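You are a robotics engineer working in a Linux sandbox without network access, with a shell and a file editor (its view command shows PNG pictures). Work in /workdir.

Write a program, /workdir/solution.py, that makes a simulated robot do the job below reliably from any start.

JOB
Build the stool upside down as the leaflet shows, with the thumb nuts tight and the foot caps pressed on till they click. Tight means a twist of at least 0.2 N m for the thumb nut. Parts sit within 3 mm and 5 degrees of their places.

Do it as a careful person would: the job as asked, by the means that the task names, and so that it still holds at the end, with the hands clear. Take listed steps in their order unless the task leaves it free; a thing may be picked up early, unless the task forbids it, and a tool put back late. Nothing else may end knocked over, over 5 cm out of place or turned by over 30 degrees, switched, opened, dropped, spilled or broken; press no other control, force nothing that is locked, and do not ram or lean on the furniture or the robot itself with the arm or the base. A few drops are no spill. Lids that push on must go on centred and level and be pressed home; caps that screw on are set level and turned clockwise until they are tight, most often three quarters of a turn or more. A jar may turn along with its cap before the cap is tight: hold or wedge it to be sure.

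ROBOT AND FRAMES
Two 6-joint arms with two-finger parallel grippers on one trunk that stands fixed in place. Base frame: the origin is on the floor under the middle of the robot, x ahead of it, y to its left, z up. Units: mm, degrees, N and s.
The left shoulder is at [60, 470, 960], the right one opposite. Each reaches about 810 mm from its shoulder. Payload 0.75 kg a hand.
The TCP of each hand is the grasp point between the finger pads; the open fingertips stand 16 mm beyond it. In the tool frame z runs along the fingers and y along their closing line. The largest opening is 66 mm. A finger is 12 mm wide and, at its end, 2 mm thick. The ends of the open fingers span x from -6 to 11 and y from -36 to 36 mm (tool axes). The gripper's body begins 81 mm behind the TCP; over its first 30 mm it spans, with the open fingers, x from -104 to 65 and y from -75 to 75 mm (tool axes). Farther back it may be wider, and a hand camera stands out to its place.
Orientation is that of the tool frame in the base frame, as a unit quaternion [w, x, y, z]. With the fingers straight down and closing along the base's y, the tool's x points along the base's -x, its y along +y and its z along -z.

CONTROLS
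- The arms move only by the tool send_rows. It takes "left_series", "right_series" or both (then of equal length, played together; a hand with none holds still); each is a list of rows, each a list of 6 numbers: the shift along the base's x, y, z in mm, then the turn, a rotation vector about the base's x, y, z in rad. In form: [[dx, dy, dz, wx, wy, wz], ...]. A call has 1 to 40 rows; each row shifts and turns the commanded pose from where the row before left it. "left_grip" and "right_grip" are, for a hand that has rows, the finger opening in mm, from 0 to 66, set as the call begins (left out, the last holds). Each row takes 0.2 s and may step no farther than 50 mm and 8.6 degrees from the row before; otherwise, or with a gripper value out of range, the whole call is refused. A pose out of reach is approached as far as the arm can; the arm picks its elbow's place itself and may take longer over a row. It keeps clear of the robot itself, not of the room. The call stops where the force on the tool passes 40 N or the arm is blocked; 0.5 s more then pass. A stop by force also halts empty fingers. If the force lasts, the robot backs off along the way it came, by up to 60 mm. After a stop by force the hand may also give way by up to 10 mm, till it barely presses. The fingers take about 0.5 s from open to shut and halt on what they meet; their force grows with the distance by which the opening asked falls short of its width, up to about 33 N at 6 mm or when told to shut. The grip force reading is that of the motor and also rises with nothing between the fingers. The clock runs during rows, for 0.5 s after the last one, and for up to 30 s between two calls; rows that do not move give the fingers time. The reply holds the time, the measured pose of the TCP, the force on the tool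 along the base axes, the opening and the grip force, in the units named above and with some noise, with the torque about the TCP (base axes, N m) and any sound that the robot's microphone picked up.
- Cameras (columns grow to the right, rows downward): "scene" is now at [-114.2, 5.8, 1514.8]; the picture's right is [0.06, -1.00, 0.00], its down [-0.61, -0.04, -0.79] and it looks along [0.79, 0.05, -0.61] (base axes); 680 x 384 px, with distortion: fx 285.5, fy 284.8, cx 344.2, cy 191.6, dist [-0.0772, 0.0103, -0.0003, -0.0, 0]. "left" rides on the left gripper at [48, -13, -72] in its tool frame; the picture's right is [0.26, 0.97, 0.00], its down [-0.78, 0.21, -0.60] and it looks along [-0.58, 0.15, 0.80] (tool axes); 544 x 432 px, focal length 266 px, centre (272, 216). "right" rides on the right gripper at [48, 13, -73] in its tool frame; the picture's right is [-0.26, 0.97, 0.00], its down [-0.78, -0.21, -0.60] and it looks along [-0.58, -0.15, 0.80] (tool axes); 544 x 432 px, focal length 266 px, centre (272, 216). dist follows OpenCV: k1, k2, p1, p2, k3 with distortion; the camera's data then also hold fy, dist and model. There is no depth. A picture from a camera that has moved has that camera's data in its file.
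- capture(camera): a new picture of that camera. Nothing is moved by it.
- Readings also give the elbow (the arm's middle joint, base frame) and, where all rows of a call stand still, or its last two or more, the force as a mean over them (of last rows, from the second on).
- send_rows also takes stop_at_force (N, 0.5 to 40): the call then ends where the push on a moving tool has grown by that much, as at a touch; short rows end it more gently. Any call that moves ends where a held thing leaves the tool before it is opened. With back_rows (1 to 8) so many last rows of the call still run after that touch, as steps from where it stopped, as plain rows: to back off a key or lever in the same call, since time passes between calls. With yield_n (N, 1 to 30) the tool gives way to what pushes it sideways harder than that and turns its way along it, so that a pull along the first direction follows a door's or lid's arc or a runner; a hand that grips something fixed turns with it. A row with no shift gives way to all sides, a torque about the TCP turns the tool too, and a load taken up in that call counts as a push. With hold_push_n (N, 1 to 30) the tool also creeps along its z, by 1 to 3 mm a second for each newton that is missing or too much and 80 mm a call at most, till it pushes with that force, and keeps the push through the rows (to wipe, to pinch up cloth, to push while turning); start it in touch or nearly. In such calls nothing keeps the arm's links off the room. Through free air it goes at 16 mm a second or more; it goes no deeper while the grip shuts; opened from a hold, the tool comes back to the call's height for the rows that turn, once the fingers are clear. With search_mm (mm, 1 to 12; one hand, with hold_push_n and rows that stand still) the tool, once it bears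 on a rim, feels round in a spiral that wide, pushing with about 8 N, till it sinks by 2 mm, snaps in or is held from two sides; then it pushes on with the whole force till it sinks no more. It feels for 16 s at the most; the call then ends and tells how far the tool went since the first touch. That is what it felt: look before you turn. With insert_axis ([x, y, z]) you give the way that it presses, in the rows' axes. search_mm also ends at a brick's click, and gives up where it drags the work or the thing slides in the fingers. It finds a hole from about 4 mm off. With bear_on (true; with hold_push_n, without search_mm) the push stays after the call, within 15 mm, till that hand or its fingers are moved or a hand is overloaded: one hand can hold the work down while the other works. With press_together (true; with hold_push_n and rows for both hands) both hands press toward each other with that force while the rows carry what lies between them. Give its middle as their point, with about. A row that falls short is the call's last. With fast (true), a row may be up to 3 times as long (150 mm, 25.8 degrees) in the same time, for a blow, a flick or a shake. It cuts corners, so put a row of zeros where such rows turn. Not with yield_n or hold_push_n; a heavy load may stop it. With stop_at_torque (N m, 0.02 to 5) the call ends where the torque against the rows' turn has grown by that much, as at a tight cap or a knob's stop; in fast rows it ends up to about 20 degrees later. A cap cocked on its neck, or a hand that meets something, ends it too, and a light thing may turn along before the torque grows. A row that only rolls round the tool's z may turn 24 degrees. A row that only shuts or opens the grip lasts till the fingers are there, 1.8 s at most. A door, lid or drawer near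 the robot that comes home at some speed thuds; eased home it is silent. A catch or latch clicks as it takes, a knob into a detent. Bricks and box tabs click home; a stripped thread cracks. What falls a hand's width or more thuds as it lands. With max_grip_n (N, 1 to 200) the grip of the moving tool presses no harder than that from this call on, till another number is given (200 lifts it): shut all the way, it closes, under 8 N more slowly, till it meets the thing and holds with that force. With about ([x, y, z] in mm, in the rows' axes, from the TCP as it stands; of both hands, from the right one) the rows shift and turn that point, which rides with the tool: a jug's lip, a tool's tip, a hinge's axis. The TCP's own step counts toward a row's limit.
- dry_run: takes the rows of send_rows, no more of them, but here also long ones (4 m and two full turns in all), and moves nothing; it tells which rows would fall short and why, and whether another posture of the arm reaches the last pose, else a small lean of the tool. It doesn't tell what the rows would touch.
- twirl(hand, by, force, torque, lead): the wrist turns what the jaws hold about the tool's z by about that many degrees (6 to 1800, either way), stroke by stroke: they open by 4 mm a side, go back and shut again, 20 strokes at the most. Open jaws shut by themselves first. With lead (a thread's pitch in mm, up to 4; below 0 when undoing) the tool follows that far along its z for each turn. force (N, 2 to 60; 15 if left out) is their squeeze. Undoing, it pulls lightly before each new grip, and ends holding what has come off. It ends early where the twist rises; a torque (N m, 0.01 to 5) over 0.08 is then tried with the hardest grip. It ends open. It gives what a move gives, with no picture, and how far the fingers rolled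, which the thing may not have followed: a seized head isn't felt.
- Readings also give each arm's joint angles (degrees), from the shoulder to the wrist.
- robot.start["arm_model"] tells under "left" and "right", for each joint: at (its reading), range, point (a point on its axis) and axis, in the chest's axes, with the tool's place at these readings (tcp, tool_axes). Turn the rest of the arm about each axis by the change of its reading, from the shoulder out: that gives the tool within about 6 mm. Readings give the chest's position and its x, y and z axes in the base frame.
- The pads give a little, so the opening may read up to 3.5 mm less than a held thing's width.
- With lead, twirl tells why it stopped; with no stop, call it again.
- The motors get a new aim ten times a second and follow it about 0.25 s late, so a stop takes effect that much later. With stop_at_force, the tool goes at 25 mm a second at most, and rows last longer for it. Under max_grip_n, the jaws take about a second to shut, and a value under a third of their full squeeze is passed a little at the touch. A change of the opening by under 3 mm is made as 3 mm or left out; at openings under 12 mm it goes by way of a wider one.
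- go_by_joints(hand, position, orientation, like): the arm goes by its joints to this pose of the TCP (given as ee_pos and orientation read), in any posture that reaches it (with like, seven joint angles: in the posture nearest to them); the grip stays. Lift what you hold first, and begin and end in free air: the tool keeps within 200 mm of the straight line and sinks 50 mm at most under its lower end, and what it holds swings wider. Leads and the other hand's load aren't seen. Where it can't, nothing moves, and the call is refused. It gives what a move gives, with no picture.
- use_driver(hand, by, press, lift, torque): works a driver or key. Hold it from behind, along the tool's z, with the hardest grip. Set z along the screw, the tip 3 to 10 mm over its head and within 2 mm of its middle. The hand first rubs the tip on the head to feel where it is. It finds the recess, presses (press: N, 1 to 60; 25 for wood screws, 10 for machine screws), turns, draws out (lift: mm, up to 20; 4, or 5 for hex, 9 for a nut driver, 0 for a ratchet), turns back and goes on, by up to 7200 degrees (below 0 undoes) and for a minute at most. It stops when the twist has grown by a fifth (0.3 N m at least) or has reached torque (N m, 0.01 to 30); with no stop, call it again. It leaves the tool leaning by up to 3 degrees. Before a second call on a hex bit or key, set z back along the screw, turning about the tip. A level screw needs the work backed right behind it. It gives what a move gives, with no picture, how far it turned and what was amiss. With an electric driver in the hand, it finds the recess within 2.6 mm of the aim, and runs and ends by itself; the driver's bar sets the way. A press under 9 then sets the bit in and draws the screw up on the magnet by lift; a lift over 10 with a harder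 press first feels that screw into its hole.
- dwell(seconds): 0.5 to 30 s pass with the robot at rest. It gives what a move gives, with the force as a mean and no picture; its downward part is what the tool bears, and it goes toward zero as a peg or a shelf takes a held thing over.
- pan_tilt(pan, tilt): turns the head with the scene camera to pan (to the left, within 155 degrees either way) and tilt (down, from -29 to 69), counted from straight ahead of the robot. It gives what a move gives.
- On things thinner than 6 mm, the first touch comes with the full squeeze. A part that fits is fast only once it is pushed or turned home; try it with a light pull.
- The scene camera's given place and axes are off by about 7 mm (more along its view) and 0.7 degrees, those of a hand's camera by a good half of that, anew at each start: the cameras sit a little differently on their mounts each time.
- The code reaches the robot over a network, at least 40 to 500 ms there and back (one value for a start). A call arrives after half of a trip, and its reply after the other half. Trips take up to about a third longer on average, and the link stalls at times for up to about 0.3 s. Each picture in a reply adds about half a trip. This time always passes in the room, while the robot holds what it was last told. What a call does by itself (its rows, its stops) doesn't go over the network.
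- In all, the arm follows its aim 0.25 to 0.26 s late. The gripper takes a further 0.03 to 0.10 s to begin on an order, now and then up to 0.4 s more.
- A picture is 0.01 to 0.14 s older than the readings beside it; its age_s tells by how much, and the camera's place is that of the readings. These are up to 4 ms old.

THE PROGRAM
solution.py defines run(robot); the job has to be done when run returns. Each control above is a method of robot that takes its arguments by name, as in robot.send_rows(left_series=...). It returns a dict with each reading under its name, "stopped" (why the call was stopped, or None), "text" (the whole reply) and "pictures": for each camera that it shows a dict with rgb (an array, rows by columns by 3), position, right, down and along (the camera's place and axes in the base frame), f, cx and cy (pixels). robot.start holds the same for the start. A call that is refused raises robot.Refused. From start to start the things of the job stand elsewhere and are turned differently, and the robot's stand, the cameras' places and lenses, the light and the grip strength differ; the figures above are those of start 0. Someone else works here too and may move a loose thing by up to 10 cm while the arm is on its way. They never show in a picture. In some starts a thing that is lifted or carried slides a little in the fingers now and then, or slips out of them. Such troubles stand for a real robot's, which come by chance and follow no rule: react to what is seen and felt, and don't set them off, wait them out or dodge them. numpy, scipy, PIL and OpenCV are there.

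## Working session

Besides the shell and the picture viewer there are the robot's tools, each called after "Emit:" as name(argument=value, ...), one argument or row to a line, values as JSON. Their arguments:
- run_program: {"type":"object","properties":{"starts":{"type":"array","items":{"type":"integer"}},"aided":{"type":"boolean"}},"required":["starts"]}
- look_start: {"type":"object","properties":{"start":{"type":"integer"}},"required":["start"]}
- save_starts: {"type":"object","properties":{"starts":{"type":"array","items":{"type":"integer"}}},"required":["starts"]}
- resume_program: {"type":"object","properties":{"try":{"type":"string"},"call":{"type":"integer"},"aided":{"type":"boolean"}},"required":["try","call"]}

Start 0 reads:
time: 0.0
left_ee_pos: [369.1, 270.8, 1019.4]
left_orientation: [-0.004, 0.0, 1.0, 0.003]
left_wrist_force: [0.2, -0.3, -0.2]
left_wrist_torque: [0.01, 0.0, -0.02]
left_gripper_width: 66.0
left_gripper_force: 0.0
left_joint angles: [32.8, 2.4, 0.0, 94.8, 0.1, 83.3, 32.7]
left_elbow: [121.2, 431.1, 1256.9]
right_ee_pos: [283.0, -62.8, 1056.9]
right_orientation: [-0.003, -0.001, 1.0, -0.006]
right_wrist_force: [0.5, 0.2, 0.5]
right_wrist_torque: [0.0, 0.0, -0.02]
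right_gripper_width: 66.0
right_gripper_force: 0.1
right_joint angles: [61.2, 22.5, 0.0, 59.3, 0.1, 99.0, 61.1]
right_elbow: [141.9, -321.0, 1214.1]
chest position: [-0.0, -0.1, 959.9]
chest axes: [[1.0, 0.0, 0.0], [0.0, 1.0, 0.0], [0.0, 0.0, 1.0]]
head pan, tilt: [3.6, 37.7]
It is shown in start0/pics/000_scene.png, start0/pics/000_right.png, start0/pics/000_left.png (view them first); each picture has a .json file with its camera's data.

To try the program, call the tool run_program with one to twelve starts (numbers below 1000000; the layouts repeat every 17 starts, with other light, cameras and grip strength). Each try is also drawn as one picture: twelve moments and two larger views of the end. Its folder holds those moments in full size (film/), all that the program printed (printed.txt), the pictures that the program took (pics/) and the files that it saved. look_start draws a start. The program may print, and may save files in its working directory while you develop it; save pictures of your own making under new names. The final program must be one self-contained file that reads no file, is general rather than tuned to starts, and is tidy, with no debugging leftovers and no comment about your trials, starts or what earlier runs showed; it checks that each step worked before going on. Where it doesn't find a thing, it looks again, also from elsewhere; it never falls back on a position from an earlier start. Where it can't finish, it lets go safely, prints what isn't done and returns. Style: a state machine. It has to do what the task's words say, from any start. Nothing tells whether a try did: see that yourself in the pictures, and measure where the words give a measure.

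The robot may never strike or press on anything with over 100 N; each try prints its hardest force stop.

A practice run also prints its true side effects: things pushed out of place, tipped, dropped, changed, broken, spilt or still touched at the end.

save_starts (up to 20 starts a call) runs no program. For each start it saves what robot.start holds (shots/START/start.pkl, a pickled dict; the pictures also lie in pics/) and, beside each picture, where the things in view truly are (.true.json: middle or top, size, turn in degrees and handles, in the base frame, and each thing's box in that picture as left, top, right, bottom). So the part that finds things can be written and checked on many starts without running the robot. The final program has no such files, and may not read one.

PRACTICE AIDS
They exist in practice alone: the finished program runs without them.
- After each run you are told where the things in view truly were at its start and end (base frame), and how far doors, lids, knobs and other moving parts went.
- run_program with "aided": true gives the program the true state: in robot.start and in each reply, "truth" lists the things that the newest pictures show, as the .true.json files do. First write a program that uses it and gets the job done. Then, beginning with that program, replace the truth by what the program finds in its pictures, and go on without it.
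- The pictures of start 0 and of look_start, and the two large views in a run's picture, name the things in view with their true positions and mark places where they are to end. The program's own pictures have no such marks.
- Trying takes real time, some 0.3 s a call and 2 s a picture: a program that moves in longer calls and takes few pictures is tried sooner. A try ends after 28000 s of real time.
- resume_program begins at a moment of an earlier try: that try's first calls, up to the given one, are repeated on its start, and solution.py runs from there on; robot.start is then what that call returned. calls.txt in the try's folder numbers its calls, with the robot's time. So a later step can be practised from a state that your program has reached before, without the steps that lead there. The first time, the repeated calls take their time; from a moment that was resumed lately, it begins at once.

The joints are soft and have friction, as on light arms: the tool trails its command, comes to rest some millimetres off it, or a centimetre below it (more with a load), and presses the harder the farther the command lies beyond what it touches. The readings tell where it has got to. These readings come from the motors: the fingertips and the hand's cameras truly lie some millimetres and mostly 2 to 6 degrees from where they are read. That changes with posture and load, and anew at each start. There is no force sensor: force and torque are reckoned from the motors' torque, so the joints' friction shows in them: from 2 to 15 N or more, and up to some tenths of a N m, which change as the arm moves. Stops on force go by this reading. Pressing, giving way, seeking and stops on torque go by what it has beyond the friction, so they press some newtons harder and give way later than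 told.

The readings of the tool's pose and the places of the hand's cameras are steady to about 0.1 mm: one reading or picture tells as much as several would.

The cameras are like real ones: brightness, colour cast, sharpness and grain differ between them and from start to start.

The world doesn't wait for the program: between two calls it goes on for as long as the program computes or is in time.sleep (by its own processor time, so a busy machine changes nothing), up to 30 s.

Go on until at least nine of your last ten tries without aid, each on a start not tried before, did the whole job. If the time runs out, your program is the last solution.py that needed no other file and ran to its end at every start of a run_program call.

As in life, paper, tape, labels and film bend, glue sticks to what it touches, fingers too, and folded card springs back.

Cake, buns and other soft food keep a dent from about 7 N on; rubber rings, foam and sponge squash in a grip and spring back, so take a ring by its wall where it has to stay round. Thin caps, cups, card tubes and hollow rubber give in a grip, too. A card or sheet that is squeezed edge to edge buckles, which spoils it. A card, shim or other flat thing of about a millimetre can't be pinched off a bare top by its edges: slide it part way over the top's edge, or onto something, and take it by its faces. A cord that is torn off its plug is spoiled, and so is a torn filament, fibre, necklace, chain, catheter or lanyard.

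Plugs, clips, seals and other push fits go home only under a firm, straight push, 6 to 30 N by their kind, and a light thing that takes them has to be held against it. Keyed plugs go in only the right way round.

```bash
cd /workdir; ls -laR . | head -50; nproc; free -g; python3 -c "import numpy, scipy, cv2, PIL; print(numpy.__version__, scipy.__version__, cv2.__version__, PIL.__version__)"; python3 --version
```

```text
.:
total 16
drwxr-xr-x  4 agent agent 4096 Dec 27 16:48 .
drwxr-xr-x 22 root  root  4096 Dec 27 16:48 ..
drwxr-xr-x  2 agent agent 4096 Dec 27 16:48 pics
drwxr-xr-x  3 agent agent 4096 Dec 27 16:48 start0

./pics:
total 8
drwxr-xr-x 2 agent agent 4096 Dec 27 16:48 .
drwxr-xr-x 4 agent agent 4096 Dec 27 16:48 ..

./start0:
total 12
drwxr-xr-x 3 agent agent 4096 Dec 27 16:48 .
drwxr-xr-x 4 agent agent 4096 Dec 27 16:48 ..
drwxr-xr-x 2 agent agent 4096 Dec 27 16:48 pics

./start0/pics:
total 1036
drwxr-xr-x 2 agent agent   4096 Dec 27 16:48 .
drwxr-xr-x 3 agent agent   4096 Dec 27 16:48 ..
-rw-r--r-- 1 agent agent    195 Jan  1  1970 000_left.json
-rw-r--r-- 1 agent agent 324715 Jan  1  1970 000_left.png
-rw-r--r-- 1 agent agent    198 Jan  1  1970 000_right.json
-rw-r--r-- 1 agent agent 345237 Jan  1  1970 000_right.png
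-rw-r--r-- 1 agent agent    272 Jan  1  1970 000_scene.json
-rw-r--r-- 1 agent agent 363862 Jan  1  1970 000_scene.png
2
               total        used        free      shared  buff/cache   available
Mem:               3           0           3           0           0           3
Swap:              0           0           0
2.3.5 1.16.1 4.12.0 12.3.0
Python 3.13.15
```

View /workdir/start0/pics/000_scene.png

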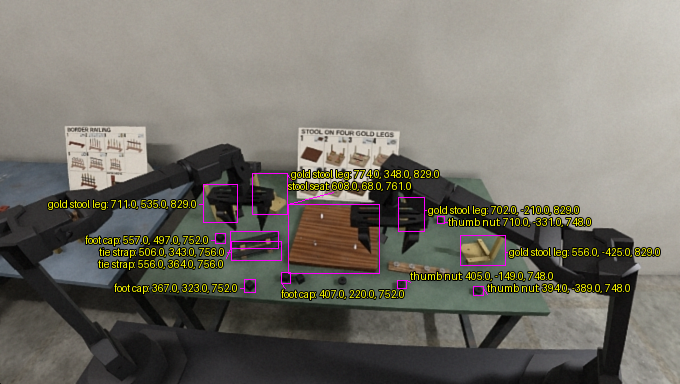

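View /workdir/start0/pics/000_right.png

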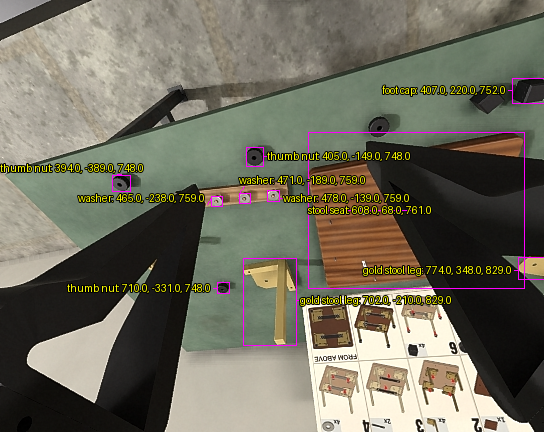

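View /workdir/start0/pics/000_left.png

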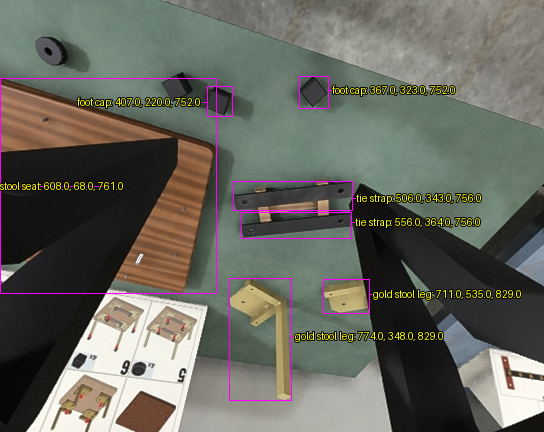

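Emit:
save_starts(
  starts=[0,1,2,3,4,5,6,7,8,9,10,11,12,13,14,15,16],
)

```text
shots/0: start.pkl, pics/000_scene.true.json, pics/000_right.true.json, pics/000_left.true.json
shots/1: start.pkl, pics/000_scene.true.json, pics/000_right.true.json, pics/000_left.true.json
shots/2: start.pkl, pics/000_scene.true.json, pics/000_right.true.json, pics/000_left.true.json
shots/3: start.pkl, pics/000_scene.true.json, pics/000_right.true.json, pics/000_left.true.json
shots/4: start.pkl, pics/000_scene.true.json, pics/000_right.true.json, pics/000_left.true.json
shots/5: start.pkl, pics/000_scene.true.json, pics/000_right.true.json, pics/000_left.true.json
shots/6: start.pkl, pics/000_scene.true.json, pics/000_right.true.json, pics/000_left.true.json
shots/7: start.pkl, pics/000_scene.true.json, pics/000_right.true.json, pics/000_left.true.json
shots/8: start.pkl, pics/000_scene.true.json, pics/000_right.true.json, pics/000_left.true.json
shots/9: start.pkl, pics/000_scene.true.json, pics/000_right.true.json, pics/000_left.true.json
shots/10: start.pkl, pics/000_scene.true.json, pics/000_right.true.json, pics/000_left.true.json
shots/11: start.pkl, pics/000_scene.true.json, pics/000_right.true.json, pics/000_left.true.json
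shots/12: start.pkl, pics/000_scene.true.json, pics/000_right.true.json, pics/000_left.true.json
shots/13: start.pkl, pics/000_scene.true.json, pics/000_right.true.json, pics/000_left.true.json
shots/14: start.pkl, pics/000_scene.true.json, pics/000_right.true.json, pics/000_left.true.json
shots/15: start.pkl, pics/000_scene.true.json, pics/000_right.true.json, pics/000_left.true.json
shots/16: start.pkl, pics/000_scene.true.json, pics/000_right.true.json, pics/000_left.true.json
```

```bash
cd /workdir; cat start0/pics/*.json; ls -R shots | head -40
```

```text
{"position": [321.8, 257.8, 1092.6], "right": [-0.2548, 0.967, 0.0073], "down": [0.7816, 0.2015, 0.5904], "along": [0.5694, 0.1561, -0.8071], "f": 266.1, "cx": 272.0, "cy": 216.0, "age_s": 0.047}{"position": [236.1, -49.5, 1129.2], "right": [0.2559, 0.9666, -0.0131], "down": [0.7805, -0.1986, 0.5928], "along": [0.5703, -0.1618, -0.8052], "f": 266.1, "cx": 272.0, "cy": 216.0, "age_s": 0.045}{"position": [-114.2, 5.8, 1514.8], "right": [0.0623, -0.9981, 0.0], "down": [-0.6097, -0.0381, -0.7917], "along": [0.7902, 0.0493, -0.6109], "f": 285.5, "cx": 344.2, "cy": 191.6, "fy": 284.8, "dist": [-0.0772, 0.0103, -0.0003, -0.0, 0], "model": "radial", "age_s": 0.051}shots:
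0
1
10
11
12
13
14
15
16
2
3
4
5
6
7
8
9

shots/0:
pics
start.pkl

shots/0/pics:
000_left.json
000_left.png
000_left.true.json
000_right.json
000_right.png
000_right.true.json
000_scene.json
000_scene.png
000_scene.true.json

shots/1:
pics
start.pkl

shots/1/pics:
000_left.json
```

```bash
cd /workdir; cat shots/0/pics/000_scene.true.json; echo; cat shots/0/pics/000_right.true.json; echo; python3 -c "
import pickle
d=pickle.load(open('shots/0/start.pkl','rb'))
for k,v in d.items():
    if k=='pictures':
        for c,p in v.items(): print(c,{a:(b if a!='rgb' else b.shape) for a,b in p.items()})
    else: print(k,':',v)
"
```

```text
{"time_s": 0.0, "things": [{"name": "stool seat", "centre": [608.0, 68.0, 761.0], "size": [300.0, 300.0, 42.0], "yaw": 87.0, "tilt": 0, "foot_top_z": [740.0, 782.0], "box": [288, 204, 379, 273]}, {"name": "tie strap", "centre": [506.0, 343.0, 756.0], "size": [170.0, 24.0, 5.0], "yaw": -67.0, "tilt": 0, "foot_top_z": [754.0, 759.0], "box": [231, 241, 281, 260]}, {"name": "tie strap", "centre": [556.0, 364.0, 756.0], "size": [170.0, 24.0, 5.0], "yaw": -67.0, "tilt": 0, "foot_top_z": [754.0, 759.0], "box": [230, 231, 278, 248]}, {"name": "gold stool leg", "centre": [711.0, 535.0, 829.0], "size": [96.0, 96.0, 178.0], "yaw": -58.0, "tilt": 0, "foot_top_z": [740.0, 918.0], "box": [203, 184, 237, 222]}, {"name": "washer", "centre": [478.0, -139.0, 759.0], "size": [20.0, 20.0, 2.0], "yaw": -97.0, "tilt": 0, "foot_top_z": [758.0, 760.0]}, {"name": "gold stool leg", "centre": [774.0, 348.0, 829.0], "size": [96.0, 96.0, 178.0], "yaw": -116.0, "tilt": 0, "foot_top_z": [740.0, 918.0], "box": [252, 173, 287, 214]}, {"name": "washer", "centre": [471.0, -189.0, 759.0], "size": [20.0, 20.0, 2.0], "yaw": -97.0, "tilt": 0, "foot_top_z": [758.0, 760.0]}, {"name":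 "gold stool leg", "centre": [702.0, -210.0, 829.0], "size": [96.0, 96.0, 178.0], "yaw": -89.0, "tilt": 0, "foot_top_z": [740.0, 918.0], "box": [398, 197, 424, 231]}, {"name": "washer", "centre": [465.0, -238.0, 759.0], "size": [20.0, 20.0, 2.0], "yaw": -97.0, "tilt": 0, "foot_top_z": [758.0, 760.0]}, {"name": "gold stool leg", "centre": [556.0, -425.0, 829.0], "size": [96.0, 96.0, 178.0], "yaw": 10.0, "tilt": 0, "foot_top_z": [740.0, 918.0], "box": [460, 235, 505, 265]}, {"name": "thumb nut", "centre": [405.0, -149.0, 748.0], "size": [26.0, 26.0, 17.0], "yaw": 111.0, "tilt": 0, "foot_top_z": [740.0, 757.0], "box": [397, 280, 406, 288]}, {"name": "foot cap", "centre": [557.0, 497.0, 752.0], "size": [22.0, 22.0, 24.0], "yaw": -13.0, "tilt": 0, "foot_top_z": [740.0, 764.0], "box": [215, 233, 225, 243]}, {"name": "thumb nut", "centre": [710.0, -331.0, 748.0], "size": [26.0, 26.0, 17.0], "yaw": -57.0, "tilt": 0, "foot_top_z": [740.0, 757.0], "box": [437, 216, 444, 223]}, {"name": "foot cap", "centre": [407.0, 220.0, 752.0], "size": [22.0, 22.0, 24.0], "yaw": 173.0, "tilt": 0, "foot_top_z": [740.0, 764.0], "box": [281, 272, 290, 283]}, {"name": "thumb nut", "centre": [394.0, -389.0, 748.0], "size": [26.0, 26.0, 17.0], "yaw": 20.0, "tilt": 0, "foot_top_z": [740.0, 757.0], "box": [473, 286, 483, 295]}, {"name": "foot cap", "centre": [367.0, 323.0, 752.0], "size": [22.0, 22.0, 24.0], "yaw": 59.0, "tilt": 0, "foot_top_z": [740.0, 764.0], "box": [244, 279, 255, 292]}]}
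{"time_s": 0.0, "things": [{"name": "stool seat", "centre": [608.0, 68.0, 761.0], "size": [300.0, 300.0, 42.0], "yaw": 87.0, "tilt": 0, "foot_top_z": [740.0, 782.0], "box": [308, 132, 524, 288]}, {"name": "tie strap", "centre": [506.0, 343.0, 756.0], "size": [170.0, 24.0, 5.0], "yaw": -67.0, "tilt": 0, "foot_top_z": [754.0, 759.0]}, {"name": "tie strap", "centre": [556.0, 364.0, 756.0], "size": [170.0, 24.0, 5.0], "yaw": -67.0, "tilt": 0, "foot_top_z": [754.0, 759.0]}, {"name": "gold stool leg", "centre": [711.0, 535.0, 829.0], "size": [96.0, 96.0, 178.0], "yaw": -58.0, "tilt": 0, "foot_top_z": [740.0, 918.0]}, {"name": "washer", "centre": [478.0, -139.0, 759.0], "size": [20.0, 20.0, 2.0], "yaw": -97.0, "tilt": 0, "foot_top_z": [758.0, 760.0], "box": [267, 190, 279, 201]}, {"name": "gold stool leg", "centre": [774.0, 348.0, 829.0], "size": [96.0, 96.0, 178.0], "yaw": -116.0, "tilt": 0, "foot_top_z": [740.0, 918.0], "box": [518, 257, 544, 279]}, {"name": "washer", "centre": [471.0, -189.0, 759.0], "size": [20.0, 20.0, 2.0], "yaw": -97.0, "tilt": 0, "foot_top_z": [758.0, 760.0], "box": [239, 193, 250, 203]}, {"name": "gold stool leg", "centre": [702.0, -210.0, 829.0], "size": [96.0, 96.0, 178.0], "yaw": -89.0, "tilt": 0, "foot_top_z": [740.0, 918.0], "box": [243, 258, 296, 345]}, {"name": "washer", "centre": [465.0, -238.0, 759.0], "size": [20.0, 20.0, 2.0], "yaw": -97.0, "tilt": 0, "foot_top_z": [758.0, 760.0], "box": [211, 196, 222, 206]}, {"name": "gold stool leg", "centre": [556.0, -425.0, 829.0], "size": [96.0, 96.0, 178.0], "yaw": 10.0, "tilt": 0, "foot_top_z": [740.0, 918.0]}, {"name": "thumb nut", "centre": [405.0, -149.0, 748.0], "size": [26.0, 26.0, 17.0], "yaw": 111.0, "tilt": 0, "foot_top_z": [740.0, 757.0], "box": [246, 147, 263, 166]}, {"name": "foot cap", "centre":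 [557.0, 497.0, 752.0], "size": [22.0, 22.0, 24.0], "yaw": -13.0, "tilt": 0, "foot_top_z": [740.0, 764.0]}, {"name": "thumb nut", "centre": [710.0, -331.0, 748.0], "size": [26.0, 26.0, 17.0], "yaw": -57.0, "tilt": 0, "foot_top_z": [740.0, 757.0], "box": [217, 282, 229, 293]}, {"name": "foot cap", "centre": [407.0, 220.0, 752.0], "size": [22.0, 22.0, 24.0], "yaw": 173.0, "tilt": 0, "foot_top_z": [740.0, 764.0], "box": [512, 78, 544, 103]}, {"name": "thumb nut", "centre": [394.0, -389.0, 748.0], "size": [26.0, 26.0, 17.0], "yaw": 20.0, "tilt": 0, "foot_top_z": [740.0, 757.0], "box": [112, 175, 130, 191]}, {"name": "foot cap", "centre": [367.0, 323.0, 752.0], "size": [22.0, 22.0, 24.0], "yaw": 59.0, "tilt": 0, "foot_top_z": [740.0, 764.0]}]}
stopped : None
text : time: 0.0
left_ee_pos: [369.1, 270.8, 1019.4]
left_orientation: [-0.004, 0.0, 1.0, 0.003]
left_wrist_force: [0.2, -0.3, -0.2]
left_wrist_torque: [0.01, 0.0, -0.02]
left_gripper_width: 66.0
left_gripper_force: 0.0
left_joint angles: [32.8, 2.4, 0.0, 94.8, 0.1, 83.3, 32.7]
left_elbow: [121.2, 431.1, 1256.9]
right_ee_pos: [283.0, -62.8, 1056.9]
right_orientation: [-0.003, -0.001, 1.0, -0.006]
right_wrist_force: [0.5, 0.2, 0.5]
right_wrist_torque: [0.0, 0.0, -0.02]
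right_gripper_width: 66.0
right_gripper_force: 0.1
right_joint angles: [61.2, 22.5, 0.0, 59.3, 0.1, 99.0, 61.1]
right_elbow: [141.9, -321.0, 1214.1]
chest position: [-0.0, -0.1, 959.9]
chest axes: [[1.0, 0.0, 0.0], [0.0, 1.0, 0.0], [0.0, 0.0, 1.0]]
head pan, tilt: [3.6, 37.7]
time : 0.0
left_ee_pos : [369.1, 270.8, 1019.4]
left_orientation : [-0.004, 0.0, 1.0, 0.003]
left_wrist_force : [0.2, -0.3, -0.2]
left_wrist_torque : [0.01, 0.0, -0.02]
left_gripper_width : 66.0
left_gripper_force : 0.0
left_joint angles : [32.8, 2.4, 0.0, 94.8, 0.1, 83.3, 32.7]
left_elbow : [121.2, 431.1, 1256.9]
right_ee_pos : [283.0, -62.8, 1056.9]
right_orientation : [-0.003, -0.001, 1.0, -0.006]
right_wrist_force : [0.5, 0.2, 0.5]
right_wrist_torque : [0.0, 0.0, -0.02]
right_gripper_width : 66.0
right_gripper_force : 0.1
right_joint angles : [61.2, 22.5, 0.0, 59.3, 0.1, 99.0, 61.1]
right_elbow : [141.9, -321.0, 1214.1]
chest position : [-0.0, -0.1, 959.9]
chest axes : [[1.0, 0.0, 0.0], [0.0, 1.0, 0.0], [0.0, 0.0, 1.0]]
head pan, tilt : [3.6, 37.7]
scene {'position': array([-114.2,    5.8, 1514.8]), 'right': array([ 0.0623, -0.9981,  0.    ]), 'down': array([-0.6097, -0.0381, -0.7917]), 'along': array([ 0.7902,  0.0493, -0.6109]), 'f': 285.5, 'cx': 344.2, 'cy': 191.6, 'fy': 284.8, 'dist': array([-0.0772,  0.0103, -0.0003, -0.    ,  0.    ]), 'model': 'radial', 'age_s': 0.051, 'rgb': (384, 680, 3)}
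right {'position': array([ 236.1,  -49.5, 1129.2]), 'right': array([ 0.2559,  0.9666, -0.0131]), 'down': array([ 0.7805, -0.1986,  0.5928]), 'along': array([ 0.5703, -0.1618, -0.8052]), 'f': 266.1, 'cx': 272.0, 'cy': 216.0, 'age_s': 0.045, 'rgb': (432, 544, 3)}
left {'position': array([ 321.8,  257.8, 1092.6]), 'right': array([-0.2548,  0.967 ,  0.0073]), 'down': array([0.7816, 0.2015, 0.5904]), 'along': array([ 0.5694,  0.1561, -0.8071]), 'f': 266.1, 'cx': 272.0, 'cy': 216.0, 'age_s': 0.047, 'rgb': (432, 544, 3)}
arm_model : {'left': {'at': [32.77, 2.44, 0.0, 94.81, 0.07, 83.35, 32.73], 'range': [[-175.0, 175.0], [-104.0, 70.0], [0.0, 0.0], [2.0, 178.0], [-175.0, 175.0], [-105.0, 126.0], [-175.0, 175.0]], 'point': [[60.0, 470.0, -48.0], [60.0, 470.0, 0.0], [60.0, 470.0, 0.0], [120.8, 430.9, 297.2], [287.6, 323.5, 271.9], [371.0, 269.8, 259.3], [370.0, 270.3, 154.6]], 'axis': [[0.0, 0.0, -1.0], [0.5412, 0.8409, 0.0], [0.0, 0.0, 0.0], [0.5412, 0.8409, 0.0], [-0.8341, 0.5369, 0.1263], [0.5411, 0.841, -0.0013], [0.0095, -0.0046, 0.9999]], 'slides': [False, False, False, False, False, False, False], 'tcp': [369.2, 270.7, 59.6], 'tool_axes': [[-1.0, -0.0003, 0.0087], [-0.0002, 1.0, 0.0046], [-0.0087, 0.0046, -1.0]]}, 'right': {'at': [61.25, 22.54, 0.0, 59.31, 0.09, 98.95, 61.11], 'range': [[-175.0, 175.0], [-104.0, 70.0], [0.0, 0.0], [2.0, 178.0], [-175.0, 175.0], [-105.0, 126.0], [-175.0, 175.0]], 'point': [[60.0, -470.0, -48.1], [60.0, -470.0, 0.0], [60.0, -470.0, 0.0], [141.8, -320.9, 254.2], [237.0, -147.4, 282.6], [284.6, -60.6, 296.8], [283.8, -61.8, 192.0]], 'axis': [[0.0, 0.0, 1.0], [-0.8767, 0.4811, 0.0], [0.0, 0.0, 0.0], [-0.8767, 0.4811, 0.0], [0.4762, 0.8678, 0.1418], [-0.8768, 0.4809, 0.0015], [-0.0081, -0.0115, -0.9999]], 'slides': [False, False, False, False, False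, False, False], 'tcp': [283.1, -62.9, 97.0], 'tool_axes': [[-1.0, -0.0017, 0.0073], [-0.0018, 0.9999, -0.0115], [-0.0073, -0.0115, -0.9999]]}}
```

Emit:
look_start(
  start=1,
)

```text
time: 0.0
left_ee_pos: [362.2, 349.0, 1025.7]
left_orientation: [-0.005, 0.0, 1.0, 0.001]
left_wrist_force: [-0.2, 0.2, 0.0]
left_wrist_torque: [-0.01, -0.05, -0.01]
left_gripper_width: 66.0
left_gripper_force: 0.0
left_joint angles: [21.8, -5.6, 0.0, 103.0, 0.1, 83.2, 21.7]
left_elbow: [88.1, 459.0, 1264.0]
right_ee_pos: [289.0, 17.2, 954.2]
right_orientation: [-0.003, -0.001, 1.0, -0.006]
right_wrist_force: [0.9, 0.0, 0.2]
right_wrist_torque: [-0.03, 0.03, 0.01]
right_gripper_width: 66.0
right_gripper_force: 0.0
right_joint angles: [64.8, 40.9, 0.0, 48.0, 0.0, 92.0, 64.7]
right_elbow: [163.0, -252.0, 1148.0]
chest position: [0.1, -0.1, 960.0]
chest axes: [[1.0, 0.0, 0.0], [0.0, 1.0, 0.0], [0.0, 0.0, 1.0]]
head pan, tilt: [8.6, 51.6]
pictures: runs/002_start1/pics/000_scene.png, runs/002_start1/pics/000_right.png, runs/002_start1/pics/000_left.png
```

View /workdir/runs/002_start1/pics/000_scene.png

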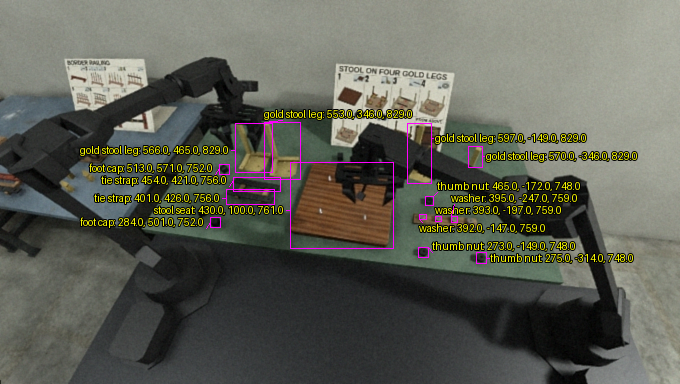

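```bash
cd /workdir; mkdir -p v; python3 -c "
from PIL import Image
ims=[Image.open(f'shots/{i}/pics/000_scene.png') for i in range(17)]
for k in range(0,17,6):
    W=Image.new('RGB',(680*2,384*3))
    for j,im in enumerate(ims[k:k+6]):
        W.paste(im,((j%2)*680,(j//2)*384))
    W.save(f'v/scenes{k//6}.png')
im=Image.open('shots/0/pics/000_right.png').rotate(180).crop((0,0,272,160)).resize((1360,800),Image.LANCZOS); im.save('v/leaf.png')
"
```

```text
(no output)
```

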